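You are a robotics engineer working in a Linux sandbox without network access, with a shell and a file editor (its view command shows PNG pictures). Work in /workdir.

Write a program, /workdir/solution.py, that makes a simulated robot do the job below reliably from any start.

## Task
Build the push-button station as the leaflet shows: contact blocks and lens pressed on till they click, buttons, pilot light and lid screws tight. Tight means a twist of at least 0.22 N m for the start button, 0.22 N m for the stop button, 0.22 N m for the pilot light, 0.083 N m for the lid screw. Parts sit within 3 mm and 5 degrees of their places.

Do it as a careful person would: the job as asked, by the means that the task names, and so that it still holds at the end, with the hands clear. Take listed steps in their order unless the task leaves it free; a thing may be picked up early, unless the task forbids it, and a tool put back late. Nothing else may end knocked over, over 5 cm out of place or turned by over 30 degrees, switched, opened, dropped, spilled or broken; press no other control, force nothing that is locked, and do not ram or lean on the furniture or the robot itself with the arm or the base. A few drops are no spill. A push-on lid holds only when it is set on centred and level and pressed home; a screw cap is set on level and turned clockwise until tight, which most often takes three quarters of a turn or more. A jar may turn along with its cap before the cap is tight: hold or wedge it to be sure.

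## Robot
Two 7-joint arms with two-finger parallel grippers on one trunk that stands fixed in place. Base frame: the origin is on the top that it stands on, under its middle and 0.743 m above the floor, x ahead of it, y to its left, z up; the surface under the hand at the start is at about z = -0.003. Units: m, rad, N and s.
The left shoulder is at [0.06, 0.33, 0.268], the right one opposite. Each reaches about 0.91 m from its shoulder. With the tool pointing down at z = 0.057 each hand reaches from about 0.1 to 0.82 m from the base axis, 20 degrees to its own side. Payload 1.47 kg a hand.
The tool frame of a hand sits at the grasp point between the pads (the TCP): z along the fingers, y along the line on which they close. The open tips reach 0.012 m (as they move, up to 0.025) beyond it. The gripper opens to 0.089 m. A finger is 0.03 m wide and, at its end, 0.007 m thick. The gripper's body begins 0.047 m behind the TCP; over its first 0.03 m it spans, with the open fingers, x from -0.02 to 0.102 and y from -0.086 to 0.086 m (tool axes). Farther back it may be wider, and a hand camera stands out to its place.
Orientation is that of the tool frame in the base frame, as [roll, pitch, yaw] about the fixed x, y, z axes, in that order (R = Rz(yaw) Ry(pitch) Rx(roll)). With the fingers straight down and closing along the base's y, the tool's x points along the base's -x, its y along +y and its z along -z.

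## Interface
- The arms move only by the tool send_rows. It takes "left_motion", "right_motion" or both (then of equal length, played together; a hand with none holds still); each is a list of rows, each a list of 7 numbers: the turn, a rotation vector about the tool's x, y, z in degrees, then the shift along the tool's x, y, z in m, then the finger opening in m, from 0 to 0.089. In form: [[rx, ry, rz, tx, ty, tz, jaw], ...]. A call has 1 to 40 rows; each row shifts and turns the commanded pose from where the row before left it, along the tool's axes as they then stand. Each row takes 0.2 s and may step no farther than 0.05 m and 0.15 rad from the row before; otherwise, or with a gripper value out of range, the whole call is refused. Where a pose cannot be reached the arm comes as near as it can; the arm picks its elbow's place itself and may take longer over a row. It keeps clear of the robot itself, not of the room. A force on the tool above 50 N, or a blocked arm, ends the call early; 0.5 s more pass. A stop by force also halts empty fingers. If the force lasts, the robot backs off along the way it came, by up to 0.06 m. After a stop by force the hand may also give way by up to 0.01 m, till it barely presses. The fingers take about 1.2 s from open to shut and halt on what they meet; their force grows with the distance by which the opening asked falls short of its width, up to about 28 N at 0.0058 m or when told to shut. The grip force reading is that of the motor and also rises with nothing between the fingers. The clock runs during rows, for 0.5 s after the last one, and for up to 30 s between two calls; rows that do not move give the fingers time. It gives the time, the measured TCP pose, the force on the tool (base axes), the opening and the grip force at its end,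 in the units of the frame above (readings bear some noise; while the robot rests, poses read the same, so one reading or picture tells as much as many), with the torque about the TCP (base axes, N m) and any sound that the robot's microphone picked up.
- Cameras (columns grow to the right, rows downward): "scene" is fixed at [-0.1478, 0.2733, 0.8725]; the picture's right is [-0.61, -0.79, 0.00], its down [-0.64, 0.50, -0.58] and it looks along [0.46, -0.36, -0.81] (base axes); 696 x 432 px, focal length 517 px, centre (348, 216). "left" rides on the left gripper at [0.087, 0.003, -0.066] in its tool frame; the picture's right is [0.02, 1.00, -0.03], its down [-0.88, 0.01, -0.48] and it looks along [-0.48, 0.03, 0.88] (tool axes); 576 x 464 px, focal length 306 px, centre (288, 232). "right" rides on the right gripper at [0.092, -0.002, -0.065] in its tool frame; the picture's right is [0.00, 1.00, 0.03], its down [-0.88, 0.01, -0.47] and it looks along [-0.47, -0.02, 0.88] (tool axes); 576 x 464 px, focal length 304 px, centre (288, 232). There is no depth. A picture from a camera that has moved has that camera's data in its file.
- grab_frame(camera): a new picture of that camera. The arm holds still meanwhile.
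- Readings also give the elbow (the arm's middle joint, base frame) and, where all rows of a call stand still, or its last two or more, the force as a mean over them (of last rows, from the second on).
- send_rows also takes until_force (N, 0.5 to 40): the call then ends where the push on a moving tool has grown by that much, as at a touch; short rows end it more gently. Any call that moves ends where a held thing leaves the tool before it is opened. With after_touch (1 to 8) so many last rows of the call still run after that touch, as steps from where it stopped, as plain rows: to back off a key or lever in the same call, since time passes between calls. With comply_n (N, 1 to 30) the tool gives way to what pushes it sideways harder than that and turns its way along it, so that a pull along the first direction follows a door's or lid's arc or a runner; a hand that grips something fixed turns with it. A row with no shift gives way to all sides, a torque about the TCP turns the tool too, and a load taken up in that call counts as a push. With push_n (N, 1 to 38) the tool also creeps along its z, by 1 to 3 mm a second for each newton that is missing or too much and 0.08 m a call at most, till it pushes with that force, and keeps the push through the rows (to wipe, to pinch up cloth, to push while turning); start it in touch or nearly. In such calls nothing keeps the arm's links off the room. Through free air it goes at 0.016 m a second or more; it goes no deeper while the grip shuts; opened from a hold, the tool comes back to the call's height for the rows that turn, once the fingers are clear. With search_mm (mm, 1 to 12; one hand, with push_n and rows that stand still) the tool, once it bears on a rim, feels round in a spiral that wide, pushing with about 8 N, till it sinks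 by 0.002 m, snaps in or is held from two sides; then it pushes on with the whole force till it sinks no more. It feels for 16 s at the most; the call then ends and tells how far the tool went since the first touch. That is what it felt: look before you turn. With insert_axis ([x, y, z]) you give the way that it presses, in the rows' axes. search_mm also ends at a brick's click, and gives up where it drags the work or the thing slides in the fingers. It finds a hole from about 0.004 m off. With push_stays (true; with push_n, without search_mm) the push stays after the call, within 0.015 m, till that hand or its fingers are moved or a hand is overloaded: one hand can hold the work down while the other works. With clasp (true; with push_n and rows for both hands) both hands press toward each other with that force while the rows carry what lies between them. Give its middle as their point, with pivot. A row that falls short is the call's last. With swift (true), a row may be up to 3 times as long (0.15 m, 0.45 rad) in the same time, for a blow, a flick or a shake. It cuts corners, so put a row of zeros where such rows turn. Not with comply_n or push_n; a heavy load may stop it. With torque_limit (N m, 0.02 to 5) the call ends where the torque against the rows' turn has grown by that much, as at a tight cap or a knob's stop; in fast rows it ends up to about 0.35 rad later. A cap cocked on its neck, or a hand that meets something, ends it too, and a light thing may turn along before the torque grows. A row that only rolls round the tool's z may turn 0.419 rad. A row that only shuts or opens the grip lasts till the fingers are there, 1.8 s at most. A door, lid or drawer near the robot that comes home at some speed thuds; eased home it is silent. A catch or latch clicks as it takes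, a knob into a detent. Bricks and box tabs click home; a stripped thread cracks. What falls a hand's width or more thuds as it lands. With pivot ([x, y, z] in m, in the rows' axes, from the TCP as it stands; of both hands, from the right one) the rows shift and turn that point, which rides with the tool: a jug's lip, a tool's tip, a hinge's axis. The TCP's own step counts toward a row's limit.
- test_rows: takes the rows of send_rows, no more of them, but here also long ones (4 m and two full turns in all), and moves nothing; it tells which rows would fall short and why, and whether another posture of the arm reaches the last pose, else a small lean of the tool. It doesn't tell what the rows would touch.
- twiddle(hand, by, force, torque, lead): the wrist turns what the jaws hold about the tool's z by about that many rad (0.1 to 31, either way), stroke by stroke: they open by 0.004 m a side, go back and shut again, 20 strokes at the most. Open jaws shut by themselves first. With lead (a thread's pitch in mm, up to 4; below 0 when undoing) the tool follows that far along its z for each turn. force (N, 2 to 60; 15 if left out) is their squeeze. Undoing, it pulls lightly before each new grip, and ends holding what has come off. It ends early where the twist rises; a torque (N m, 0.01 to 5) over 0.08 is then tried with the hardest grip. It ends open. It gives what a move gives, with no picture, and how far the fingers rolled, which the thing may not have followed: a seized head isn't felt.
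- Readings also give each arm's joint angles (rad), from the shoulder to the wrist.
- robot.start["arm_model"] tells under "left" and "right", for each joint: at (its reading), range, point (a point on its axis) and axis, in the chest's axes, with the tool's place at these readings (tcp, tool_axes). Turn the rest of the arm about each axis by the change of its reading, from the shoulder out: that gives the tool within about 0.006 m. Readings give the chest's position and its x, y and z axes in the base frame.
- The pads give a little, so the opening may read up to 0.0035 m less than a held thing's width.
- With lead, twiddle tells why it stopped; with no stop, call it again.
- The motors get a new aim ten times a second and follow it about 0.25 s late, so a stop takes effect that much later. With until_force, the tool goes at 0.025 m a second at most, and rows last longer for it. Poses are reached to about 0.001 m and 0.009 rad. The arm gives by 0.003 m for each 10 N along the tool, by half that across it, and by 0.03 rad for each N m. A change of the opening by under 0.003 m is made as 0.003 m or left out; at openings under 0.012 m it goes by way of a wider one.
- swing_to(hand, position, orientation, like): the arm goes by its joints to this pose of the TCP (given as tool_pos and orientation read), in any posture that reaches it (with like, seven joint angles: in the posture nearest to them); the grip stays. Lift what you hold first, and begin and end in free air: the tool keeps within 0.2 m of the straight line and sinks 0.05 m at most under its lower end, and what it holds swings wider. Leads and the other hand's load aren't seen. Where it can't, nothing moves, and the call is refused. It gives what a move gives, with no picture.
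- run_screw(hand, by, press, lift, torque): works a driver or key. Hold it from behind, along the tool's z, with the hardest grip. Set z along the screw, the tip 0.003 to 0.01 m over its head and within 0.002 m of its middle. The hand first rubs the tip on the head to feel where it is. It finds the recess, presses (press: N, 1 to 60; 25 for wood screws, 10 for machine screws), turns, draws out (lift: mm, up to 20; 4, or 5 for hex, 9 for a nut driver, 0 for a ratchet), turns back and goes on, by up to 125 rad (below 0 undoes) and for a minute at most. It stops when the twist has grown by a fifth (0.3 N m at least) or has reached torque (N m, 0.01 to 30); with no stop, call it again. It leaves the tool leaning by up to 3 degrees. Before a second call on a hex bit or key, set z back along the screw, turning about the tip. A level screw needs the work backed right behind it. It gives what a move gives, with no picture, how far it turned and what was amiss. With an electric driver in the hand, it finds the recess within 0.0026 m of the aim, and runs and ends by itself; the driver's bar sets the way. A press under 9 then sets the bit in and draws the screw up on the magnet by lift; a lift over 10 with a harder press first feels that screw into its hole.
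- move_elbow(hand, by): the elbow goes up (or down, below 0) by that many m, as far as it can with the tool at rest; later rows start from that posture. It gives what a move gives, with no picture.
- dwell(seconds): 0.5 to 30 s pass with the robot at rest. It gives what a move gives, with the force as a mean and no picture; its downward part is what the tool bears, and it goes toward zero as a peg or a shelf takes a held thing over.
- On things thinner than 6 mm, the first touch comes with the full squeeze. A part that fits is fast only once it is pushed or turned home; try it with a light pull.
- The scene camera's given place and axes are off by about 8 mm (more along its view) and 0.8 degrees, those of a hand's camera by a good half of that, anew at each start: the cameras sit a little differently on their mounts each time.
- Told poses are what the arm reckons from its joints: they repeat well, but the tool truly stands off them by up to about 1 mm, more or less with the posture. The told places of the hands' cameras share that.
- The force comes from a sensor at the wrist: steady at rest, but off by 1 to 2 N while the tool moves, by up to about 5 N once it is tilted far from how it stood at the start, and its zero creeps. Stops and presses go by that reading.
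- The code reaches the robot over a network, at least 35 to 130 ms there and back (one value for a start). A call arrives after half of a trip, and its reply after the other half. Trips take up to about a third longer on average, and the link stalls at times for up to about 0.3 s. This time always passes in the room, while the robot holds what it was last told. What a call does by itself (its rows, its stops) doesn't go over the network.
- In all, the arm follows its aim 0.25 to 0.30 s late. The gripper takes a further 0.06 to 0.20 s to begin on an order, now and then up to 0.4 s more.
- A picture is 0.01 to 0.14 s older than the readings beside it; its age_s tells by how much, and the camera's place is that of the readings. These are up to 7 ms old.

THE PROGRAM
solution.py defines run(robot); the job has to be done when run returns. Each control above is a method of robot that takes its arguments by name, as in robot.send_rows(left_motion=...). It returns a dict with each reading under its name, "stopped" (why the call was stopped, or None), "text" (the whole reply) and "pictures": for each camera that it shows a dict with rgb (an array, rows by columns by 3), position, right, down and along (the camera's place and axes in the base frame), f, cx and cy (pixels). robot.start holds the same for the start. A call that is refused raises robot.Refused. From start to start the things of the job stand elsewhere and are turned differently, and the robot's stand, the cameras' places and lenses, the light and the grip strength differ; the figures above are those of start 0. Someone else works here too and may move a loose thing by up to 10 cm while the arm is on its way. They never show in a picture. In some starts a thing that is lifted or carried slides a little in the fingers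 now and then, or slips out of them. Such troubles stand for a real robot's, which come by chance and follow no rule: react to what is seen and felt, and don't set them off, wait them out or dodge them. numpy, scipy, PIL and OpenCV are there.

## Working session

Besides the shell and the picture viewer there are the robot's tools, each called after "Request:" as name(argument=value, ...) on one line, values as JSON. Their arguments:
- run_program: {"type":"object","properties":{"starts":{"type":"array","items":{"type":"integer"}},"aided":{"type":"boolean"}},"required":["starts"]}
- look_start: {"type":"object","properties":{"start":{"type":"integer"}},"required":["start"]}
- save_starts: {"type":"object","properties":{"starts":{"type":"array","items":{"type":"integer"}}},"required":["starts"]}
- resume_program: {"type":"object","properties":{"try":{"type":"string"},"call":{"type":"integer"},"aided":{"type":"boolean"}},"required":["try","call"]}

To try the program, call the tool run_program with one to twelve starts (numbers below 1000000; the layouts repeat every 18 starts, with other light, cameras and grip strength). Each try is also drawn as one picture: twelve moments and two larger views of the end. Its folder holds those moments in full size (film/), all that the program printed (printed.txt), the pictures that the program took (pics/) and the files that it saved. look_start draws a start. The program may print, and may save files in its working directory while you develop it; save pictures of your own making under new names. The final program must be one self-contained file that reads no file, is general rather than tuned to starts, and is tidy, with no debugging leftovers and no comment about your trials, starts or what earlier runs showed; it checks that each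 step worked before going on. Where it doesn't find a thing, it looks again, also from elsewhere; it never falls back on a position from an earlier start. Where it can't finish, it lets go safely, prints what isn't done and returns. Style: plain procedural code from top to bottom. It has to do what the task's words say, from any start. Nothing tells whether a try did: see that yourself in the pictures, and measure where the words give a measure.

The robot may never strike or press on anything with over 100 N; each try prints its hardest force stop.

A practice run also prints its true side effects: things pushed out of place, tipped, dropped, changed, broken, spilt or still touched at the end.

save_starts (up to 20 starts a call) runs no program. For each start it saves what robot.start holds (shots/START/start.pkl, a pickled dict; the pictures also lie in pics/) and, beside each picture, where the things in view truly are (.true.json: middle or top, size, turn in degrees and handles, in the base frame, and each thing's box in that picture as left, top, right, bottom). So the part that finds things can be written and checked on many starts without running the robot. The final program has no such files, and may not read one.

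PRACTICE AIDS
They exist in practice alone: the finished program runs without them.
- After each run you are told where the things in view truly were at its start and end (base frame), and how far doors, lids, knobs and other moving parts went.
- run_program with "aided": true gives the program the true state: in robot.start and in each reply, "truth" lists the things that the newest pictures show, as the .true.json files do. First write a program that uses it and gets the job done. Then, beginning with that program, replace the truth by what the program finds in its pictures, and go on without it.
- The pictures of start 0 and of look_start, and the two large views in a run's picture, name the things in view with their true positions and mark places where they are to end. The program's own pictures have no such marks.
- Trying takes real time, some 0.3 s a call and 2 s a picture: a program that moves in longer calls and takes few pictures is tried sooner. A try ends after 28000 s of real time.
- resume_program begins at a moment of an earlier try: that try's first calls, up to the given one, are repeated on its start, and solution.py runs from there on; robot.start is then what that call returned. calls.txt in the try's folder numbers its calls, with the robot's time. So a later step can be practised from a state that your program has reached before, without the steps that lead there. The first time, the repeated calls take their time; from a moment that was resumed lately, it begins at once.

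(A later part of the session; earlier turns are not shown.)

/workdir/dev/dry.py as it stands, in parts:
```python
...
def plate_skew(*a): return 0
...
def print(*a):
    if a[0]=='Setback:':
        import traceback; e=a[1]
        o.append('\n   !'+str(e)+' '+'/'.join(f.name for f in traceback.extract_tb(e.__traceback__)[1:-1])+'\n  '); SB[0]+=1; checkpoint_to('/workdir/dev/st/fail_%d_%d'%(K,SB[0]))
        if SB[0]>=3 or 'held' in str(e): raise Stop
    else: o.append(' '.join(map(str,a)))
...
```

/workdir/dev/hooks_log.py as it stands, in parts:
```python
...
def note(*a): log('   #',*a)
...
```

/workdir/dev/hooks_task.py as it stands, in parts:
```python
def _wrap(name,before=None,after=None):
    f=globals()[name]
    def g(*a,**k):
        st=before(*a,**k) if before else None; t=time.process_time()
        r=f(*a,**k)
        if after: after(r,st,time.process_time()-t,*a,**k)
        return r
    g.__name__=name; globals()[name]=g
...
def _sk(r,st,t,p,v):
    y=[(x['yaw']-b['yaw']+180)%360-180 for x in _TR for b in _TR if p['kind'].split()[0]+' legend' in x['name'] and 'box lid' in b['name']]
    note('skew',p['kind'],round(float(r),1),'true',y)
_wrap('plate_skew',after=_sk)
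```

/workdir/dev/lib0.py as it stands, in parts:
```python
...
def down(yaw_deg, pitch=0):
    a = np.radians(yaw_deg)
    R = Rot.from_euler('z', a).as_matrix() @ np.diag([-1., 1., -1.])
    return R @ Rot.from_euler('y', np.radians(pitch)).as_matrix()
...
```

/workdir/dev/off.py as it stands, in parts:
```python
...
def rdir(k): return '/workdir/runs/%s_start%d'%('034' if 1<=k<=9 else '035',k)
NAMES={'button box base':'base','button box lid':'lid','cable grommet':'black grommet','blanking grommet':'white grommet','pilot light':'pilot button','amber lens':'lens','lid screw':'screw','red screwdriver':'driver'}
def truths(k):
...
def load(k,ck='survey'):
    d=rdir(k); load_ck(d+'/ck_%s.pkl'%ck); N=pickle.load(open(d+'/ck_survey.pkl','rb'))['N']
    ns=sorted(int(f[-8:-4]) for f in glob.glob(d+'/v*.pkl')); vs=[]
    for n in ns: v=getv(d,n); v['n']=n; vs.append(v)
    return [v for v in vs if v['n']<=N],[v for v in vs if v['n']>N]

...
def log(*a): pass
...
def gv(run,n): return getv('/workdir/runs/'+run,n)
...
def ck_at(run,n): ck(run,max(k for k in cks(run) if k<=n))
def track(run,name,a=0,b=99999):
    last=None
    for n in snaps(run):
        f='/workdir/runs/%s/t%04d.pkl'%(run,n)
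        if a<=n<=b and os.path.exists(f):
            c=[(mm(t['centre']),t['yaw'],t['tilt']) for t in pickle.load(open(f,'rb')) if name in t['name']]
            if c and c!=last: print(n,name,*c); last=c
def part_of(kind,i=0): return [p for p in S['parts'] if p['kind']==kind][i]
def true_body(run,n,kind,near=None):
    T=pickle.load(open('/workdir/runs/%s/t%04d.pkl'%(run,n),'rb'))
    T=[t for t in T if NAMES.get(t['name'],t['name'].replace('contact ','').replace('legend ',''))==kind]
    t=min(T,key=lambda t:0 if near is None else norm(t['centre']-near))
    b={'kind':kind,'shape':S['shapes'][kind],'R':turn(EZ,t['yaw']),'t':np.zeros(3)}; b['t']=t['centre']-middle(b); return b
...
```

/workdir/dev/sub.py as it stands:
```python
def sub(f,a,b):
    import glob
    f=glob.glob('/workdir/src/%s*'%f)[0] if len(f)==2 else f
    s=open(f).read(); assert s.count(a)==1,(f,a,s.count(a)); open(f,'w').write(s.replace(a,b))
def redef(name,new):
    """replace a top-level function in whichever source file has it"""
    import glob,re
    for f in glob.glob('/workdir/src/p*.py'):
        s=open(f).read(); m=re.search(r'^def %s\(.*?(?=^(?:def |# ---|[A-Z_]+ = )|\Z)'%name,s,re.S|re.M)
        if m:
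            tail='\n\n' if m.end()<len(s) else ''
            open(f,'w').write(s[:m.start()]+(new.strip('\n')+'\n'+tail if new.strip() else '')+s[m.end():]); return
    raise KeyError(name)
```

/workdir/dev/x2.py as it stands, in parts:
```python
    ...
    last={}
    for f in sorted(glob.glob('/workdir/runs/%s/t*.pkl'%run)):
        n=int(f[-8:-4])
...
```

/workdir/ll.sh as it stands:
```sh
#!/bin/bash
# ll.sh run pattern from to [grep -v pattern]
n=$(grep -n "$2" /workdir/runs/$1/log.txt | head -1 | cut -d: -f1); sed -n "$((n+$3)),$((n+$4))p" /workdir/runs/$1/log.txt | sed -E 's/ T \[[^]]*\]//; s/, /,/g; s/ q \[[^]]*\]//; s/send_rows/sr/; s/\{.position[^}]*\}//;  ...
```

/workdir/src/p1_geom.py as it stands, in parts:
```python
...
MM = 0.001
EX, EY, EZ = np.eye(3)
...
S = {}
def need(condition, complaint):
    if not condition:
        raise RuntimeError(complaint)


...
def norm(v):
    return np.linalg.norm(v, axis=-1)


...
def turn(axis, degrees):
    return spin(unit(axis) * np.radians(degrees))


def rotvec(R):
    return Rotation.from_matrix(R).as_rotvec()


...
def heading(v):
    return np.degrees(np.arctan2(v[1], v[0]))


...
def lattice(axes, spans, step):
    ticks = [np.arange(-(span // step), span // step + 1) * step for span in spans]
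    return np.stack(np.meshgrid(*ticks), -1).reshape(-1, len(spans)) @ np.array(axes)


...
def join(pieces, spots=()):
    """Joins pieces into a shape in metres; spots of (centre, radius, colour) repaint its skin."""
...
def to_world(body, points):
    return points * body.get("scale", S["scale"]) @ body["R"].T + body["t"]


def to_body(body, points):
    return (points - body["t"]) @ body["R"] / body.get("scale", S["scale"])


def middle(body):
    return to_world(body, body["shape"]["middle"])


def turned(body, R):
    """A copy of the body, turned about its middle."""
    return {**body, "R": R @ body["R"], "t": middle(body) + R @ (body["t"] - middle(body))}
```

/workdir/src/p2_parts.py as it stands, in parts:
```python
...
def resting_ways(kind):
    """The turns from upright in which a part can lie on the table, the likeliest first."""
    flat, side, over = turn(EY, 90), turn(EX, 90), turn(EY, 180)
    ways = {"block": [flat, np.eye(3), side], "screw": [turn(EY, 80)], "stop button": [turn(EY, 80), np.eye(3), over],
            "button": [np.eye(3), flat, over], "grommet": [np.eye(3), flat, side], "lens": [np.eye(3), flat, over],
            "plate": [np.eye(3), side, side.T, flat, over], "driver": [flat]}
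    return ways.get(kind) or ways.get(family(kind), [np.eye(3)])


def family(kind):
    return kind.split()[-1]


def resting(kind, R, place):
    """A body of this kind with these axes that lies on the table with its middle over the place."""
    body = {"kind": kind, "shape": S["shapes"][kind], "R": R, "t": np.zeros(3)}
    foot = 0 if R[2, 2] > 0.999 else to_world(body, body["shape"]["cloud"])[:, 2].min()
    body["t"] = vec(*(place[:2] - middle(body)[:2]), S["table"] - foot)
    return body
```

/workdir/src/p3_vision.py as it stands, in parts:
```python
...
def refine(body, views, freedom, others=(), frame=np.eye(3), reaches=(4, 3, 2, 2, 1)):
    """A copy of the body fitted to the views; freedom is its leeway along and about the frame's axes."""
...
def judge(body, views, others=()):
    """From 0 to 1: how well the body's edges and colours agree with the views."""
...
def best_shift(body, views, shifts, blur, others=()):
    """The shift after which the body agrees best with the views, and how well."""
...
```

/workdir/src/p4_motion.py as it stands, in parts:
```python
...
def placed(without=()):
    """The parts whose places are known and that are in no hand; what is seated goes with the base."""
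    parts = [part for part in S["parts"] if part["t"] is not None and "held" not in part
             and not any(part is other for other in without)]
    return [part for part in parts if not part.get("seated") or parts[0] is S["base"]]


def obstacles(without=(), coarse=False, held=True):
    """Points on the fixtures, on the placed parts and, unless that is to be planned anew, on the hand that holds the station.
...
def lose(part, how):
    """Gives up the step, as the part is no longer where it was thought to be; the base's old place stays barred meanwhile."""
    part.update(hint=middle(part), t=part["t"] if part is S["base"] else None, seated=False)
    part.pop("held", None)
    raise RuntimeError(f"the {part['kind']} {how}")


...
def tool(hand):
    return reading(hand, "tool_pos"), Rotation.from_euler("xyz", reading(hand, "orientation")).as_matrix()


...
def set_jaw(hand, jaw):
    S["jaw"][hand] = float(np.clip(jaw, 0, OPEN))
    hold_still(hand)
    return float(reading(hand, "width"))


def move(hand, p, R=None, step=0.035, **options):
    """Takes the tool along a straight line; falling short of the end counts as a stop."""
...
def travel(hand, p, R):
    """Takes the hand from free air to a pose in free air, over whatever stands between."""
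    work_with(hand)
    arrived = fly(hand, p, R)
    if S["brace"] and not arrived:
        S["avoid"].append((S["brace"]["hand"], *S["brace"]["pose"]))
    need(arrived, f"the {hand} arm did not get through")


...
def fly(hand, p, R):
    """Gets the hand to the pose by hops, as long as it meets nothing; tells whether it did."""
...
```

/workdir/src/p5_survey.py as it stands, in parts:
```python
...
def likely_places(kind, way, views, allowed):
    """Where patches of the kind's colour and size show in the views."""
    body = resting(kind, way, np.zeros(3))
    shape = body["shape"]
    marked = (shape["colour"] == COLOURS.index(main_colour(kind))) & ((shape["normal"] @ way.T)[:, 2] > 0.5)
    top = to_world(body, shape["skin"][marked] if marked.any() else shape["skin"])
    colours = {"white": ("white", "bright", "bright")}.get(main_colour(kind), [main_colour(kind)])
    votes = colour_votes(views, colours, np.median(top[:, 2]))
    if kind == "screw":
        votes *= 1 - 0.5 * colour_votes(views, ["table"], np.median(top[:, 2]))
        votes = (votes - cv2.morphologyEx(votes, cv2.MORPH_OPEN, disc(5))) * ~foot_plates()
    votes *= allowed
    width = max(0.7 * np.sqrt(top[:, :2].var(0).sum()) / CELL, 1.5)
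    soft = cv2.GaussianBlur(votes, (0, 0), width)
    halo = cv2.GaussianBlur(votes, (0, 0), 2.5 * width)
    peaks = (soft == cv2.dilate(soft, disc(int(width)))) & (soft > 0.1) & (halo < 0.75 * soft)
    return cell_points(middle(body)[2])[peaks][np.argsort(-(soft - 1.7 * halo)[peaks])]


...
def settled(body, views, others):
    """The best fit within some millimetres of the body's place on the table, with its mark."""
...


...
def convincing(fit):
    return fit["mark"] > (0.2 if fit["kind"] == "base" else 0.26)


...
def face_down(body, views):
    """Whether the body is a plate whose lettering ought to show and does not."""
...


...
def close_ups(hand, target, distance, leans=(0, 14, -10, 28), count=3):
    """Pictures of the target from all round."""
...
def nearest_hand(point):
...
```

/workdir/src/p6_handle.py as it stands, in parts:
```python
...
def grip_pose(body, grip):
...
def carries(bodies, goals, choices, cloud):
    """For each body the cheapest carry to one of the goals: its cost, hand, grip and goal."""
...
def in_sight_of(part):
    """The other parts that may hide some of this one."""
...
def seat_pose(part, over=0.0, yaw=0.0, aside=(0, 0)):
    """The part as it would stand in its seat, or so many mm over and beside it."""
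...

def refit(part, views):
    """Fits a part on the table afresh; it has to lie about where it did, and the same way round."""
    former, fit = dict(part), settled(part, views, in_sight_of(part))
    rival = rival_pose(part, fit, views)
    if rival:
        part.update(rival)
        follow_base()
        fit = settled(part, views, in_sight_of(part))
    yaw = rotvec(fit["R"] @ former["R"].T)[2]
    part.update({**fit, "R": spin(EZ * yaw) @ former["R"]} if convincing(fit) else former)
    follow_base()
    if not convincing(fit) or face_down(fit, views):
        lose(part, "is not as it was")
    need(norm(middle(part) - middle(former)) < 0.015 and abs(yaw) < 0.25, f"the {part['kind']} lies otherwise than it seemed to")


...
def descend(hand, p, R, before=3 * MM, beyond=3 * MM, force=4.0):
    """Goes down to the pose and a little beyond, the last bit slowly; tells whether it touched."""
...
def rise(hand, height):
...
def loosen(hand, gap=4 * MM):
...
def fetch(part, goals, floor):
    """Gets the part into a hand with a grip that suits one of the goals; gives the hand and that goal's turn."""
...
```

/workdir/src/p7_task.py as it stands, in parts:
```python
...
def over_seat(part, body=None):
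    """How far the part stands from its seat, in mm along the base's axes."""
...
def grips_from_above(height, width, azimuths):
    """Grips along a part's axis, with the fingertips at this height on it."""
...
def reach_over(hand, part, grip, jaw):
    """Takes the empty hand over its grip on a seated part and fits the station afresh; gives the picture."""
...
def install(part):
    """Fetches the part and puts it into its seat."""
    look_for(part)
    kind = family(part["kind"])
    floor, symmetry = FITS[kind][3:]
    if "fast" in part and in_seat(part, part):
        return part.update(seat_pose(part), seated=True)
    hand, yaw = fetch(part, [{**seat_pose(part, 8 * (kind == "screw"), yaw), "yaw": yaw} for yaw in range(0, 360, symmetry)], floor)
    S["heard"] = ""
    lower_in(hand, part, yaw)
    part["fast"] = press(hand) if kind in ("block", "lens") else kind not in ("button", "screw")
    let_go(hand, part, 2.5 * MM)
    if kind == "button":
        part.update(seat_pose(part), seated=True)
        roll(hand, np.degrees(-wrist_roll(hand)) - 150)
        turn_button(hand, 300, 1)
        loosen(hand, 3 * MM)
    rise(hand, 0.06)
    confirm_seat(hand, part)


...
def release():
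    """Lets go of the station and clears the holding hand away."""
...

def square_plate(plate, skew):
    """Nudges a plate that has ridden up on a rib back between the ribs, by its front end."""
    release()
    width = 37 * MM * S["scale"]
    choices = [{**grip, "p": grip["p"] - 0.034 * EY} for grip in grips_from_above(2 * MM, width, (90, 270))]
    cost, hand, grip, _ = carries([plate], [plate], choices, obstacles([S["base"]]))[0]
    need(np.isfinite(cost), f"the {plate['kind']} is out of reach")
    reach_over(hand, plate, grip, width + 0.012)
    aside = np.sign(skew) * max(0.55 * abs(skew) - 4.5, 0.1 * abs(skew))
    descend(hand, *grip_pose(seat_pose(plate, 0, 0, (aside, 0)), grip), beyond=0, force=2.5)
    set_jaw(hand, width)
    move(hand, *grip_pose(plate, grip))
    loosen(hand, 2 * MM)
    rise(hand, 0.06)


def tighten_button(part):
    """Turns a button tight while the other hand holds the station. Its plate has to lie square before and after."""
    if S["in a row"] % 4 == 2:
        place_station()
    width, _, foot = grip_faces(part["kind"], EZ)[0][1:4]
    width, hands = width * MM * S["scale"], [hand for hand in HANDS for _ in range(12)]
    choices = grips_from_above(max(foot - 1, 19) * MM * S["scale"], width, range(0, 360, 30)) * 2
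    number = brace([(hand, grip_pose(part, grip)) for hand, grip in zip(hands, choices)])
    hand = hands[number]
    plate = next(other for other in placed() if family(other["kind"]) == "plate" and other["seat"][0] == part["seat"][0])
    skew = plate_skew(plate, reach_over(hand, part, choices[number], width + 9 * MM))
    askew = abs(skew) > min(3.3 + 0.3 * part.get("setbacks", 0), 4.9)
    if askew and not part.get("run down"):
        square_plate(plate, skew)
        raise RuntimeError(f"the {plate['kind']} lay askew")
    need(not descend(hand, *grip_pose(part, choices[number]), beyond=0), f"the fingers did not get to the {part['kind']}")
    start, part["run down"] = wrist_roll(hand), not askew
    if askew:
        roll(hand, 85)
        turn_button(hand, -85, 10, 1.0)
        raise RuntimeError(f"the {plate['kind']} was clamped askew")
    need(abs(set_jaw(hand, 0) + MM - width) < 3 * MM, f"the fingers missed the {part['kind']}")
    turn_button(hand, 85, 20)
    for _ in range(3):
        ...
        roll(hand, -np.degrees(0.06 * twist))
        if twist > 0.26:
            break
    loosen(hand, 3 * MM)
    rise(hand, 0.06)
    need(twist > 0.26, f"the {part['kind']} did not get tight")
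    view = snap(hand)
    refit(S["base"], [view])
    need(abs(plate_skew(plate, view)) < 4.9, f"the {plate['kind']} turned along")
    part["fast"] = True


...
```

```bash
cd /workdir && export OMP_NUM_THREADS=1 OPENBLAS_NUM_THREADS=1; cat > dev/x3.py <<'E'
exec(open('/workdir/dev/off.py').read())
import re
def fits2(plate, views):
    others = in_sight_of(plate)
    near = [refine(seat_pose(plate, 0, yaw), views, (MM, MM, MM, 0.02, 0.02, 0.1), others) for yaw in range(-18, 19, 6)]
    shifts=lattice([EX, EY], [6 * MM] * 2, MM)
    tr=[]
    for yaw in range(-96,97,6):
        b=seat_pose(plate,2,yaw); sh,sc=best_shift(b,views,shifts,1.5,others); tr.append((sc,{**b,'t':b['t']+sh}))
    tr.sort(key=lambda x:-x[0])
    wide=[refine(b, views, (MM, MM, MM, 0.02, 0.02, 0.1), others) for _,b in tr[:4]]
    return [max(f,key=lambda fit: judge(fit, views, others)) for f in (near,wide)],others
out=[]
for run in sorted(os.listdir('/workdir/runs')):
    if run[:3] not in sys.argv[1:]: continue
    L=open('/workdir/runs/%s/log.txt'%run).read().split('\n')
    for l in L:
        m=re.match(r'(\d+) .*snap',l)
        if m: n=int(m[1])
        if '# skew' in l:
            kind=' '.join(l.split()[2:4]); ck_at(run,n)
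            try: v=gv(run,n)
            except Exception: continue
            try: refit(S['base'],[v])
            except RuntimeError: pass
            p=part_of(kind); t=time.time(); fs,others=fits2(p,[v])
            try:
                tb=true_body(run,n,kind); lid=true_body(run,n,'lid'); tr=(round(heading(tb['R'][:,0]@lid['R'])),*(to_body(lid,tb['t'])/MM-p['seat'])[:2].round(0))
            except Exception: tr=None
            print(run[4:],n,kind[0],'true',tr and [int(x) for x in tr],*['| %.2f %5.1f %s'%(judge(f,[v],others),heading(f['R'][:,0]@S['base']['R']),over_seat(p,f).round(1).tolist()) for f in fs],flush=True)
E
(python3 dev/x3.py 047 052 > /tmp/a1.txt 2>&1 &  python3 dev/x3.py 053 054 > /tmp/a2.txt 2>&1; wait); cat /tmp/a1.txt /tmp/a2.txt > /tmp/a.txt; wc -l /tmp/a.txt; python3 - <<'E'
import re,numpy as np
rows=[]
for l in open('/tmp/a.txt'):
    p=l.split('|')
    if len(p)<3: print(l); continue
    a,b=[[float(x) for x in re.findall(r'-?\d+\.?\d*',s)] for s in p[1:]]
    rows.append((l.split()[2],a,b))
    if a[0]<0.33 or b[0]>a[0]+0.02 or np.hypot(a[2],a[3])>1.6 or abs(a[1])>4: print(l.strip())
for k in 'grw': print(k,np.percentile([a[0] for kk,a,b in rows if kk==k],[0,5,25,50,90]))
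E
```

```text
121 /tmp/a.txt
start67 793 g true [-1, 1, 2] | 0.45  -1.2 [0.2, -0.2, 0.5] | 0.57  -0.4 [0.2, 0.7, 0.6]
start70 874 r true [0, 0, -1] | 0.40   0.6 [-0.0, 0.2, -0.4] | 0.50  -0.8 [-0.4, -0.7, 1.8]
start73 723 g true [2, -1, 0] | 0.46  -0.5 [-0.2, -0.2, 0.7] | 0.57   1.0 [-0.2, 0.8, 0.5]
start74 974 g true [0, 0, 0] | 0.47   0.5 [-0.2, 0.2, -0.4] | 0.55  -0.6 [0.0, -0.3, 1.8]
start80 776 g true [-6, 0, -1] | 0.55  -5.8 [0.3, -0.1, -0.0] | 0.50  -5.7 [0.0, 0.4, 1.1]
start83 940 r true [0, -1, 1] | 0.49   0.9 [-0.2, 0.8, -0.3] | 0.53  -0.4 [-0.7, 0.6, 1.5]
start105 775 w true [-1, 0, 0] | 0.48  -0.5 [0.1, 0.4, -0.0] | 0.52   0.6 [0.1, -0.5, 1.9]
start105 829 w true [0, -1, 1] | 0.48  -0.4 [0.3, 0.5, -0.0] | 0.57  -0.0 [-0.4, 0.5, 1.0]
start107 1007 r true [-2, -2, -2] | 0.16  -5.0 [-0.6, 0.0, -0.1] | 0.42  -1.4 [-2.2, -1.9, 1.8]
start107 1107 r true [-39, 0, 0] | 0.09  -5.9 [-0.1, -0.1, 0.1] | 0.51 -39.0 [1.0, -0.3, 1.4]
start107 1138 r true [-40, 0, 0] | 0.09 -18.9 [0.2, 0.1, -0.1] | 0.47 -39.1 [0.5, 1.3, 2.1]
start94 778 g true [-4, 1, 2] | 0.49  -3.9 [-0.4, 0.7, -0.4] | 0.54  -3.4 [0.2, 1.3, 1.2]
start94 1029 r true [1, 0, 0] | 0.32   1.7 [0.0, -0.1, -0.2] | 0.27   1.3 [-0.2, 2.2, 1.8]
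start97 637 g true [-1, -3, 0] | 0.49   0.2 [-0.5, 0.5, 0.3] | 0.62  -0.4 [-1.4, 0.5, 1.6]
start97 697 g true [-11, 0, 2] | 0.55 -11.0 [0.5, 0.8, 0.0] | 0.62 -10.3 [0.3, 1.1, 1.2]
start97 711 g true [-11, 0, 2] | 0.43 -12.4 [0.6, 0.6, -0.1] | 0.53 -10.8 [0.5, 0.7, 1.1]
start97 898 g true [-11, 0, 1] | 0.53 -10.4 [0.3, 0.2, -0.1] | 0.45 -10.4 [-0.2, 1.6, 1.8]
start99 758 g true [0, 1, 1] | 0.42  -1.5 [0.3, -0.1, 0.6] | 0.49  -0.7 [0.1, 0.9, 1.1]
g [0.34   0.4215 0.49   0.565  0.65  ]
r [0.09  0.153 0.465 0.53  0.634]
w [0.47  0.48  0.585 0.645 0.75 ]
```

```bash
cd /workdir && export OMP_NUM_THREADS=1 OPENBLAS_NUM_THREADS=1; cat > /tmp/e.py <<'E'
exec(open('/workdir/dev/sub.py').read())
# blocks
sub('p2','"block": [flat, np.eye(3), side], ','"block": [flat, np.eye(3), side, over], ')
sub('p5','''    if kind == "screw":
        fits += [turned(fit, turn(EZ, 180)) for fit in fits[:2]]
    fits = [settled(fit, views, others) if size > 0.1 or kind == "screw" else fit for fit in fits]
''','''    two_ended = family(kind) in ("screw", "block") and abs(way[2, 2]) < 0.5
    if two_ended:
        fits += [turned(fit, turn(EZ, 180)) for fit in fits[:2]]
    fits = [settled(fit, views, others) if size > 0.1 or two_ended else fit for fit in fits]
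''')
sub('p6','''def refit(part, views):''','''def on_its_head(fit, views, others):
    """Whether the fit is of a block that seems upright and suits the views clearly better upside down."""
    if family(fit["kind"]) != "block" or fit["R"][2, 2] < 0.9:
        return False
    return settled(resting(fit["kind"], fit["R"] @ turn(EY, 180), middle(fit)), views, others)["mark"] > fit["mark"] + 0.05


def refit(part, views):''')
sub('p6','''    if not convincing(fit) or face_down(fit, views):''','''    if not convincing(fit) or face_down(fit, views) or on_its_head(fit, views, in_sight_of(part)):''')
# travel tolerance
sub('p4','''    arrived = fly(hand, p, R)
''','''    arrived = fly(hand, p, R) or (S["last"]["stopped"] in (None, "out of reach")
                                  and norm(tool(hand)[0] - p) + 0.1 * norm(rotvec(R.T @ tool(hand)[1])) < 0.016)
''')
# plates
redef('plate_skew','''
def plate_under(button):
    return next(part for part in S["parts"] if family(part["kind"]) == "plate" and part["seat"][0] == button["seat"][0])


def plate_as_seen(plate, views):
    """The fit of a seated plate. Its skew, in degrees, is how far it has turned or else ridden up on its collar."""
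    others, shifts = in_sight_of(plate), lattice([EX, EY], [6 * MM] * 2, MM)
    trials = [(body, *best_shift(body, views, shifts, 1.5, others)) for body in (seat_pose(plate, 2, yaw) for yaw in range(-96, 97, 6))]
    trials.sort(key=lambda trial: -trial[2])
    bodies = [seat_pose(plate, 0, yaw) for yaw in range(-18, 19, 6)]
    bodies += [{**body, "t": body["t"] + shift, "riding": True} for body, shift, _ in trials[:4]]
    fits = [refine(body, views, (MM, MM, MM, 0.02, 0.02, 0.1), others) for body in bodies]
    fit = max(({**fit, "mark": judge(fit, views, others)} for fit in fits), key=lambda fit: fit["mark"] - 0.08 * ("riding" in fit))
    skew = max(abs(heading(fit["R"][:, 0] @ S["base"]["R"])), 2.5 * norm(over_seat(plate, fit)[:2]) * ("riding" in fit))
    return {**fit, "skew": skew * convincing(fit)}
''')
redef('square_plate','''
def square_plate(plate, fit):
    """Nudges a plate that has ridden up on a rib or on its collar back between the ribs, by its front end."""
    release()
    width, back = 37 * MM * S["scale"], over_seat(plate, fit)[1] * ("riding" in fit)
    points = to_body(seat_pose(plate), to_world(fit, fit["shape"]["cloud"])) / MM
    front = points[points[:, 1] < back - 17, 0]
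    aside = np.clip(0, front.max(initial=0) - 22, front.min(initial=0) + 22)
    choices = [{**grip, "p": grip["p"] - 0.034 * EY} for grip in grips_from_above(2 * MM, width, (90, 270))]
    cost, hand, grip, _ = carries([plate], [plate], choices, obstacles([S["base"]]))[0]
    need(np.isfinite(cost), f"the {plate['kind']} is out of reach")
    reach_over(hand, plate, grip, width + 0.012)
    descend(hand, *grip_pose(seat_pose(plate, 0, 0, (aside, back)), grip), beyond=0, force=2.5)
    set_jaw(hand, width)
    if abs(back) > 1:
        set_jaw(hand, 0)
    move(hand, *grip_pose(plate, grip))
    loosen(hand, 2 * MM)
    rise(hand, 0.06)
    raise RuntimeError(f"the {plate['kind']} lay askew")


def mend_plate(plate):
    """Sees to it that a plate which has no button yet lies in its place."""
    if not plate["seated"]:
        install(plate)
    views = close_ups(nearest_hand(plate["t"]), middle(plate), 0.18)
    refit(S["base"], views)
    fit = plate_as_seen(plate, views)
    if not convincing(fit):
        lose(plate, "has left its place")
    if fit["skew"] > 4.9:
        square_plate(plate, fit)
''')
sub('p7','''    hand = hands[number]
    plate = next(other for other in placed() if family(other["kind"]) == "plate" and other["seat"][0] == part["seat"][0])
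    skew = plate_skew(plate, reach_over(hand, part, choices[number], width + 9 * MM))
    askew = abs(skew) > min(3.3 + 0.3 * part.get("setbacks", 0), 4.9)
    if askew and not part.get("run down"):
        square_plate(plate, skew)
        raise RuntimeError(f"the {plate['kind']} lay askew")
''','''    hand, plate = hands[number], plate_under(part)
    fit = plate_as_seen(plate, [reach_over(hand, part, choices[number], width + 9 * MM)])
    askew = fit["skew"] > min(3.3 + 0.3 * part.get("setbacks", 0), 4.9)
    if askew and not part.get("run down"):
        square_plate(plate, fit)
''')
sub('p7','need(abs(plate_skew(plate, view)) < 4.9,','need(plate_as_seen(plate, [view])["skew"] < 4.9,')
sub('p7','''        return part.update(seat_pose(part), seated=True)
    hand, yaw = fetch(''','''        return part.update(seat_pose(part), seated=True)
    if kind == "button" and part.get("setbacks"):
        mend_plate(plate_under(part))
    hand, yaw = fetch(''')
E
python3 /tmp/e.py; python3 - <<'E'
s=open('/workdir/dev/hooks_task.py').read()
s=s.replace("note('skew',p['kind'],round(float(r),1),'true',y)","note('skew',p['kind'],round(float(r['skew']),1),round(r['mark'],2),'riding' in r,'true',y)").replace("_wrap('plate_skew'","_wrap('plate_as_seen'")
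open('/workdir/dev/hooks_task.py','w').write(s)
E
grep -n "^def obstacles" -A16 src/p4_motion.py; grep -n "^def placed" -A4 src/p*.py;  W=190 ./ll.sh 054_start99 "Setback: the right arm did not get through" -9 8; grep -h -i -B3 -A2 "pop" runs/05[234]*/log.txt | cut -c1-170 | head -40
```

```text
139:def obstacles(without=(), coarse=False, held=True):
140-    """Points on the fixtures, on the placed parts and, unless that is to be planned anew, on the hand that holds the station.
141-    Unless the screwdriver is known to be held or upright, all the ways in which it may lean in its stand are barred."""
142-    driver, bodies = S["driver"], placed(without)
143-    if "stand" in S and "held" not in driver and (driver["t"] is None or driver["R"][2, 2] < 0.9 and not without):
144-        bodies += [{**driver, "t": S["stand"], "R": turn(axis, 6)} for axis in (EX, EY, -EX, -EY)]
145-    cloud = np.vstack([S["fixtures"]] + [to_world(body, body["shape"]["cloud"]) for body in bodies]
146-                      + ([S["brace"]["cloud"]] if held and S["brace"] else []))
147-    if coarse:
148-        cell = np.floor(cloud / 0.012).astype(np.int64) @ [1, 1000, 1000000]
149-        cloud = cloud[np.unique(cell, return_index=True)[1]]
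150-    return cloud
151-
152-
153-# ---------------------------------------------------------------- arms: moves
154-
155-def lose(part, how):
src/p4_motion.py:132:def placed(without=()):
src/p4_motion.py-133-    """The parts whose places are known and that are in no hand; what is seated goes with the base."""
src/p4_motion.py-134-    parts = [part for part in S["parts"] if part["t"] is not None and "held" not in part
src/p4_motion.py-135-             and not any(part is other for other in without)]
src/p4_motion.py-136-    return [part for part in parts if not part.get("seated") or parts[0] is S["base"]]
   # refit screw [0.0,-0.3,0.0] -1.0 0.45
   # take screw 11.21 right [128.1,-402.1,-1.0] grip [-26.3,-2.0,13.3] w 18.2 lean 31 31 to [357.7,-174.8,-2.5]
1001 sr r 1 [154.0,-466.2,115.5] F [-0.8,-0.7,-0.5] w 0.0457 g 0.1
1002 swing_to r 0  [147.7,-419.4,114.9] F [-0.6,-0.5,-0.7] w 0.0457 g 0.1
1003 sr r 1 [132.5,-406.5,94.9] F [-1.0,0.1,-0.7] w 0.0457 g 0.1 right hand out of reach,approached as far as the arm can: row 1 (row 1: the arm would meet the robot's body; short by 0.006 m
1004 sr r 1 [132.5,-406.3,95.0] F [-0.7,-0.5,-0.7] w 0.0457 g 0.0 right hand out of reach,approached as far as the arm can: row 1 (row 1: the arm would meet the robot's body; short by 0.005 
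1005 sr r 1 [132.4,-406.3,95.0] F [-0.7,-0.5,-0.6] w 0.0457 g 0.2 right hand out of reach,approached as far as the arm can: row 1 (row 1: the arm would meet the robot's body; short by 0.006 
1006 sr r 1 [132.4,-406.3,95.0] F [-0.7,-0.4,-0.7] w 0.0457 g 0.0 right hand out of reach,approached as far as the arm can: row 1 (row 1: the arm would meet the robot's body; short by 0.006 
1007 sr r 1 [132.4,-406.3,95.0] F [-0.8,-0.6,-0.7] w 0.0457 g 0.0 right hand out of reach,approached as far as the arm can: row 1 (row 1: the arm would meet the robot's body; short by 0.006 
!! Setback: the right arm did not get through
CHECKPOINT 1007
== install screw cpu 211
1008 sr r 6 [131.7,-406.6,145.3] F [-0.7,-0.2,-0.9] w 0.0457 g 0.1
   # plancpu 3.7
1009 swing_to r 0  [143.3,-457.8,100.2] F [-0.8,0.0,-0.5] w 0.0457 g 0.0
1010 snap right 2285
   # refit screw [-0.5,0.7,0.0] -5.3 0.48
   # take screw 13.71 right [128.1,-402.1,-1.0] grip [-26.3,-2.0,13.3] w 18.2 lean 31 31 to [392.0,-13.8,-2.5]
371 657.7/832 send_rows l 5 {'push_n': 29} [293.9, -105.5, 49.3] F [-4.2, 8.3, 29.2] T [0.14, 0.07, 0.03] w 0.0112 g 27.6 q [1.02, 0.35, 0.05, 2.15, -0.02, 0.63, 1.12] he
372 659.5/834 send_rows l 6 {'push_n': 1.6} [292.0, -101.8, 49.4] F [-0.5, 1.5, 2.9] T [-0.24, -0.12, 0.02] w 0.0112 g 28.1 q [1.02, 0.34, 0.06, 2.17, -0.02, 0.63, 1.12]
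373 660.7/835 send_rows l 1 {} [292.1, -101.8, 48.0] F [0.0, 0.5, -1.5] T [-0.1, 0.0, 0.02] w 0.0168 g 0.0 q [1.02, 0.35, 0.05, 2.15, -0.03, 0.64, 1.12]
374 661.9/836 send_rows l 3 {} [291.9, -101.1, 108.5] F [-0.1, 0.1, -0.2] T [-0.02, -0.01, 0.02] w 0.0171 g 0.0 q [1.01, 0.23, 0.06, 2.12, -0.02, 0.8, 1.11] heard: pop
375 snap left 837
   # over blue block [0.2, 1.7, 3.4] seen
--
1346 2345.9/4346 send_rows r 5 {'push_n': 16} [249.5, 122.3, 98.2] F [-2.2, -3.3, 14.5] T [-0.09, -0.08, -0.01] w 0.0236 g 28.3 q [1.15, 0.24, 0.03, 2.14, -0.0, 0.76, -0.
1347 2347.5/4350 send_rows r 5 {'push_n': 29} [250.4, 124.3, 94.8] F [-2.8, -7.9, 28.4] T [-0.21, -0.01, 0.0] w 0.0236 g 28.0 q [1.15, 0.26, 0.03, 2.14, -0.01, 0.74, -0.0
1348 2351.3/4361 send_rows r 16 {'push_n': 34} [250.5, 124.6, 94.3] F [-3.7, -8.5, 34.7] T [-0.23, 0.0, 0.0] w 0.0236 g 28.1 q [1.14, 0.26, 0.03, 2.14, -0.01, 0.74, -0.01
1349 2353.1/4365 send_rows r 6 {'push_n': 1.6} [248.9, 121.3, 94.9] F [0.7, 1.6, 3.0] T [0.02, -0.13, -0.01] w 0.0236 g 27.9 q [1.14, 0.25, 0.03, 2.14, -0.01, 0.76, -0.01
1350 2354.0/4367 send_rows r 1 {} [248.6, 120.5, 94.5] F [-0.5, 0.0, 0.0] T [0.0, -0.09, -0.01] w 0.0296 g 0.0 q [1.14, 0.25, 0.03, 2.14, -0.01, 0.75, -0.01]
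1351 2355.2/4368 send_rows r 3 {} [248.3, 120.1, 154.8] F [-0.6, 0.2, 0.4] T [-0.02, -0.1, 0.0] w 0.0296 g 0.0 q [1.13, 0.14, 0.04, 2.09, -0.01, 0.91, -0.01]
--
   # over blue block [-1.1, 0.4, 2.7] 
421 780.9/931 send_rows r 5 {'push_n': 16} [287.7, -106.4, 51.5] F [-2.7, -3.1, 15.5] T [-0.04, 0.07, 0.0] w 0.0109 g 28.5 q [0.73, -0.13, 0.05, 2.79, 0.02, 0.48, 0.96] h
422 782.8/933 send_rows r 6 {'push_n': 1.5} [286.7, -107.0, 51.7] F [-0.6, -0.6, 2.9] T [0.02, 0.0, -0.02] w 0.0109 g 28.1 q [0.73, -0.13, 0.05, 2.79, 0.02, 0.48, 0.96]
423 784.0/934 send_rows r 1 {} [286.2, -107.6, 50.2] F [0.0, 0.6, -0.8] T [-0.12, 0.0, -0.01] w 0.0165 g 0.1 q [0.73, -0.13, 0.05, 2.79, 0.02, 0.48, 0.96] heard: pop
424 785.3/935 send_rows r 3 {} [286.4, -107.4, 110.2] F [-0.1, 0.1, -0.4] T [-0.04, 0.01, -0.01] w 0.0168 g 0.0 q [0.72, -0.33, 0.06, 2.74, 0.03, 0.72, 0.95] heard: snap
425 snap right 936
--
   # over blue block [0.0, -0.0, 1.9] 
447 872.8/1069 send_rows l 5 {'push_n': 16} [230.0, -183.1, 44.7] F [-1.0, 4.1, 16.4] T [0.26, 0.21, 0.03] w 0.0108 g 27.5 q [1.22, 0.49, 0.03, 1.95, -0.02, 0.7, 1.27] he
448 874.6/1071 send_rows l 6 {'push_n': 1.0} [229.7, -181.2, 44.5] F [1.1, -1.6, 1.9] T [-0.01, 0.13, 0.0] w 0.0108 g 27.8 q [1.22, 0.48, 0.03, 1.96, -0.02, 0.7, 1.27]
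449 875.7/1072 send_rows l 1 {} [229.3, -180.6, 43.9] F [1.2, -0.4, -0.8] T [0.07, 0.17, 0.01] w 0.0167 g 0.1 q [1.22, 0.48, 0.03, 1.96, -0.02, 0.7, 1.27] heard: pop
450 877.0/1073 send_rows l 3 {} [229.4, -180.0, 104.6] F [0.7, -0.3, -0.7] T [0.04, 0.09, 0.01] w 0.0167 g 0.0 q [1.21, 0.37, 0.04, 1.94, -0.02, 0.83, 1.26]
451 snap left 1073
--
402 752.8/910 send_rows r 5 {'push_n': 16} [241.0, -58.9, 47.5] F [-0.6, -3.6, 14.1] T [-0.17, 0.03, 0.03] w 0.0112 g 27.7 q [0.97, -0.09, 0.0, 2.76, 0.02, 0.47, 1.13]
403 754.4/912 send_rows r 5 {'push_n': 29} [242.0, -57.7, 46.4] F [-3.8, -6.4, 28.4] T [-0.19, 0.0, 0.01] w 0.0112 g 27.9 q [0.97, -0.08, 0.01, 2.76, 0.02, 0.46, 1.13] he
404 756.2/914 send_rows r 6 {'push_n': 1.1} [240.1, -60.2, 46.6] F [-0.4, -0.4, 2.4] T [0.06, -0.02, 0.01] w 0.0112 g 28.0 q [0.97, -0.09, 0.01, 2.77, 0.03, 0.47, 1.12]
405 757.5/915 send_rows r 1 {} [240.0, -60.8, 45.6] F [0.4, 0.2, -0.4] T [-0.01, 0.06, 0.01] w 0.018 g 0.0 q [0.97, -0.09, 0.01, 2.77, 0.03, 0.46, 1.13] heard: pop
406 758.7/916 send_rows r 3 {} [239.6, -61.2, 105.6] F [0.3, 0.3, -0.3] T [-0.02, 0.04, 0.01] w 0.018 g 0.1 q [0.96, -0.29, 0.02, 2.73, 0.03, 0.7, 1.13]
407 snap right 917
--
1450 2589.6/4775 send_rows r 5 {'push_n': 16} [282.5, -68.3, 97.9] F [-2.1, -3.8, 15.6] T [0.12, 0.03, 0.04] w 0.0244 g 27.6 q [0.79, -0.19, 0.07, 2.67, 0.03, 0.67, 0.09]
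1451 2591.2/4780 send_rows r 5 {'push_n': 29} [283.5, -67.4, 94.7] F [-4.5, -7.1, 30.2] T [-0.01, 0.1, 0.06] w 0.0241 g 27.9 q [0.79, -0.18, 0.08, 2.67, 0.03, 0.65, 0.09]
1452 2595.0/4792 send_rows r 16 {'push_n': 34} [284.0, -66.9, 94.6] F [-5.7, -9.1, 35.0] T [0.03, 0.12, 0.09] w 0.0241 g 27.9 q [0.79, -0.18, 0.08, 2.67, 0.03, 0.65, 0.09
1453 2596.8/4798 send_rows r 6 {'push_n': 2.0} [281.8, -69.4, 95.1] F [0.8, 0.5, 3.0] T [0.23, -0.04, 0.04] w 0.0241 g 27.7 q [0.79, -0.19, 0.08, 2.67, 0.03, 0.66, 0.09] 
1454 2597.8/4799 send_rows r 1 {} [280.9, -70.2, 94.6] F [0.1, -1.2, 0.4] T [0.17, -0.02, 0.04] w 0.03 g 0.0 q [0.79, -0.19, 0.08, 2.68, 0.03, 0.66, 0.09]
```

```bash
cd /workdir && export OMP_NUM_THREADS=1 OPENBLAS_NUM_THREADS=1; cat > dev/x4.py <<'E'
exec(open('/workdir/dev/off.py').read())
import re
for run in sorted(os.listdir('/workdir/runs')):
    if run[:3] not in sys.argv[1:]: continue
    L=open('/workdir/runs/%s/log.txt'%run).read().split('\n'); ev=[]; cur=''; lidn=None
    for l in L:
        if l.startswith('=='): cur=l[3:l.index('cpu')].strip()
        m=re.match(r'(\d+) ',l)
        if m: n=int(m[1])
        if cur=='install lid' and lidn is None: lidn=n
        if 'heard' in l: ev.append((n,cur.replace('install ',''),l.split('heard:')[1].strip()[:20]))
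    z={}
    for f in sorted(glob.glob('/workdir/runs/%s/t*.pkl'%run)):
        if lidn and int(f[-8:-4])>lidn+20: break
        T=pickle.load(open(f,'rb')); b=[t for t in T if 'box base' in t['name']]
        for t in T:
            if b and 'block' in t['name']:
                d=(np.array(t['centre'])-b[0]['centre'])@turn(EZ,b[0]['yaw'])*1000
                if abs(d[0])<80 and abs(d[1])<10 and d[2]<5: z[int(round((d[0]+65)/26))]=int(round(d[2]))
    pops=[i for i,e in enumerate(ev) if 'pop' in e[2]]
    if pops or np.ptp(list(z.values()) or [0])>1: print(run,[z.get(k) for k in range(6)],[ev[i] for i in sorted({j for i in pops for j in (i,i+1) if j<len(ev)})])
E
python3 dev/x4.py 046 047 052 053 054
```

```text
046_start36 [-5, -5, -5, -5, -3, -5] [(350, 'blue block', 'pop'), (1277, 'lens', 'snap')]
046_start40 [-4, -4, -4, -4, -3, -4] [(394, 'blue block', 'pop')]
047_start41 [-4, -4, -4, -4, -4, -4] [(412, 'blue block', 'pop'), (413, 'blue block', 'snap')]
047_start42 [-5, -5, -5, -5, -3, -5] [(384, 'blue block', 'pop'), (1500, 'lens', 'snap')]
047_start58 [-4, -4, -4, -4, -3, -4] [(451, 'blue block', 'pop'), (1342, 'lens', 'snap')]
047_start66 [-4, -4, -4, -4, -5, -4] [(1486, 'lens', 'pop')]
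052_start54 [-5, -5, -5, -5, -3, -5] [(374, 'blue block', 'pop'), (1211, 'press_home lens', 'snap')]
052_start69 [-4, -4, -4, -4, -4, -4] [(1349, 'lens', 'pop')]
053_start59 [-4, -4, -4, -4, -4, -4] [(423, 'blue block', 'pop'), (424, 'blue block', 'snap')]
053_start76 [-4, -4, -4, -4, -3, -4] [(449, 'blue block', 'pop'), (1744, 'lens', 'snap')]
053_start84 [-4, -4, -4, -4, -3, -4] [(405, 'blue block', 'pop'), (1497, 'lens', 'snap')]
053_start86 [-5, -5, -5, -5, -5, -5] [(1453, 'lens', 'pop')]
054_start92 [-5, -4, -5, -5, -5, -5] [(163, 'green block', 'pop'), (166, 'green block', 'snap')]
054_start94 [-4, -4, -4, -4, -3, -4] [(461, 'blue block', 'pop'), (1423, 'lens', 'snap')]
054_start96 [-5, -5, -5, -5, -3, -5] [(371, 'blue block', 'pop'), (1398, 'lens', 'snap')]
```

```bash
cd /workdir && export OMP_NUM_THREADS=1 OPENBLAS_NUM_THREADS=1; for r in 054_start96 054_start94 052_start54; do W=150 ./ll.sh $r "heard: pop" -9 6; echo; done; for r in 053_start86; do W=150 ./ll.sh $r "heard: pop" -7 14; echo; done; cat > dev/x1.py <<'E'
exec(open('/workdir/dev/off.py').read())
for run,n in (('054_start96',371),('054_start94',461),('052_start54',374)):
    for nm in ('white contact','blue contact','box base'): track(run,nm,n-12,n+8)
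E
python3 dev/x1.py
```

```text
   # refit base [0.3,-0.2,0.0] -0.0 0.5
364 sr l 1 [302.9,-59.7,71.4] F [-0.2,0.0,-0.6] w 0.0112 g 28.0
365 sr l 2 {uf7.0} [302.5,-58.4,55.6] F [-0.1,-0.1,-0.5] w 0.0112 g 28.0
366 sr l 9 {uf4.0} [303.1,-59.4,48.5] F [-0.2,-0.2,-0.2] w 0.0112 g 28.2 @9 TOUCH
   # over blue block [0.1,0.4,2.1] 
367 sr l 5 {'push_n': 16} [304.3,-61.8,47.9] F [-2.2,2.0,15.6] w 0.0112 g 28.0
368 sr l 5 {'push_n': 29} [305.9,-64.0,47.5] F [-4.3,4.9,28.6] w 0.0112 g 27.9
369 sr l 16 {'push_n': 34} [305.9,-64.5,46.7] F [-4.6,7.3,34.8] w 0.0112 g 27.6 heard: snap
370 sr l 6 {'push_n': 1.0} [303.2,-59.3,47.0] F [0.4,-1.2,2.0] w 0.0112 g 27.7
371 sr l 1 [302.8,-59.1,46.4] F [-0.3,-0.2,-0.4] w 0.018 g 0.0 heard: pop
372 sr l 3 [302.8,-58.7,106.3] F [-0.1,-0.1,-0.7] w 0.018 g 0.0
373 snap left 754
   # over blue block [-0.0,-0.2,0.1] seen
   # sits blue block True 1 0.73
   # TRUE [('button box b',[300.0,4.0,22.0],-88.0,0),('blue contact',[307.0,-58.0,17.0],92.0,0)]
CHECKPOINT 373

455 snap left 941
   # inhand blue block [-0.0,-0.4,-0.0] [-0.1,0.2,-0.0] 0.45
   # refit base [0.0,0.7,-0.1] 0.0 0.61
456 sr l 1 [227.9,-182.7,67.6] F [-0.2,0.3,1.4] w 0.0108 g 27.9
457 sr l 2 {uf7.0} [228.4,-181.8,52.2] F [-0.5,0.1,0.8] w 0.0108 g 27.8
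458 sr l 9 {uf4.0} [227.7,-182.2,44.3] F [-0.6,0.2,3.4] w 0.0108 g 28.0
   # over blue block [0.1,0.2,1.6] 
459 sr l 5 {'push_n': 16} [228.3,-184.0,43.2] F [-0.4,3.5,14.9] w 0.0108 g 28.5 heard: snap
460 sr l 6 {'push_n': 2.8} [227.8,-181.7,43.4] F [-0.8,-0.1,2.1] w 0.0108 g 27.9
461 sr l 1 [228.0,-181.4,42.4] F [-0.2,-0.2,1.1] w 0.0168 g 0.1 heard: pop
462 sr l 3 [227.7,-182.0,103.4] F [-0.5,0.1,1.2] w 0.0168 g 0.0
463 snap left 951
   # over blue block [-0.0,1.8,3.3] seen
   # sits blue block True 1 0.77
   # TRUE [('button box b',[229.0,-120.0,18.0],-90.0,0),('blue contact',[232.0,-181.0,14.0],-90.0,0)]
CHECKPOINT 463

   # refit base [-0.1,-0.1,-0.1] -0.0 0.57
367 sr l 1 [292.1,-102.6,74.7] F [0.0,0.3,-0.2] w 0.0112 g 27.6
368 sr l 2 {uf7.0} [292.4,-101.5,58.0] F [-0.2,0.3,-0.2] w 0.0112 g 27.9
369 sr l 9 {uf4.0} [292.5,-101.9,50.8] F [0.2,0.3,1.7] w 0.0112 g 28.1 @9 TOUCH
   # over blue block [0.4,0.2,2.4] 
370 sr l 5 {'push_n': 16} [293.3,-103.6,50.3] F [-2.1,4.1,15.3] w 0.0112 g 28.1
371 sr l 5 {'push_n': 29} [293.9,-105.5,49.3] F [-4.2,8.3,29.2] w 0.0112 g 27.6 heard: snap
372 sr l 6 {'push_n': 1.6} [292.0,-101.8,49.4] F [-0.5,1.5,2.9] w 0.0112 g 28.1
373 sr l 1 [292.1,-101.8,48.0] F [0.0,0.5,-1.5] w 0.0168 g 0.0
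374 sr l 3 [291.9,-101.1,108.5] F [-0.1,0.1,-0.2] w 0.0171 g 0.0 heard: pop
375 snap left 837
   # over blue block [0.2,1.7,3.4] seen
   # sits blue block True 1 0.69
   # TRUE [('button box b',[291.0,-37.0,24.0],-89.0,0),('blue contact',[296.0,-100.0,19.0],-89.0,0)]
CHECKPOINT 375
== place_station  cpu 129

1447 sr r 1 [280.8,-70.4,122.6] F [0.0,-1.2,0.3] w 0.0244 g 27.5
1448 sr r 2 {uf7.0} [280.9,-70.3,107.0] F [0.2,-1.4,0.5] w 0.0244 g 28.2
1449 sr r 9 {uf4.0} [280.8,-70.1,98.4] F [-0.1,-1.4,0.5] w 0.0244 g 27.9
   # over lens [-0.3,-0.2,1.9] 
1450 sr r 5 {'push_n': 16} [282.5,-68.3,97.9] F [-2.1,-3.8,15.6] w 0.0244 g 27.6
1451 sr r 5 {'push_n': 29} [283.5,-67.4,94.7] F [-4.5,-7.1,30.2] w 0.0241 g 27.9
1452 sr r 16 {'push_n': 34} [284.0,-66.9,94.6] F [-5.7,-9.1,35.0] w 0.0241 g 27.9 heard: snap
1453 sr r 6 {'push_n': 2.0} [281.8,-69.4,95.1] F [0.8,0.5,3.0] w 0.0241 g 27.7 heard: pop
1454 sr r 1 [280.9,-70.2,94.6] F [0.1,-1.2,0.4] w 0.03 g 0.0
1455 sr r 4 [280.5,-70.3,155.4] F [0.1,-1.2,0.4] w 0.03 g 0.0
1456 snap right 4801
   # over lens [-1.1,1.5,3.9] seen
   # sits lens True 1 0.67
   # TRUE [('button box b',[278.0,-18.0,22.0],-93.0,0)]
CHECKPOINT 1456
== park  cpu 308
1457 swing_to r 0  [449.9,-433.1,251.3] F [0.1,-1.1,0.3] w 0.03 g 0.0
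1458 swing_to r 0  [134.8,-764.0,348.1] F [-0.6,-1.6,0.7] w 0.03 g 0.1
!! The station is built.

363 white contact ([305.0, -35.0, 17.0], -88.0, 0)
373 white contact ([306.0, -33.0, 19.0], -88.0, 0)
363 blue contact ([306.0, -59.0, 71.0], 93.0, 1)
373 blue contact ([307.0, -58.0, 17.0], 92.0, 0)
363 box base ([300.0, 2.0, 22.0], -88.0, 0)
373 box base ([300.0, 4.0, 22.0], -88.0, 0)
455 white contact ([232.0, -158.0, 14.0], -90.0, 0)
463 white contact ([233.0, -157.0, 15.0], -90.0, 0)
455 blue contact ([232.0, -183.0, 67.0], -90.0, 0)
463 blue contact ([232.0, -181.0, 14.0], -90.0, 0)
455 box base ([228.0, -121.0, 18.0], -90.0, 0)
463 box base ([229.0, -120.0, 18.0], -90.0, 0)
366 white contact ([295.0, -77.0, 19.0], -88.0, 0)
375 white contact ([295.0, -75.0, 21.0], -89.0, 0)
366 blue contact ([296.0, -102.0, 73.0], -89.0, 0)
375 blue contact ([296.0, -100.0, 19.0], -89.0, 0)
366 box base ([290.0, -39.0, 24.0], -88.0, 0)
375 box base ([291.0, -37.0, 24.0], -89.0, 0)
```

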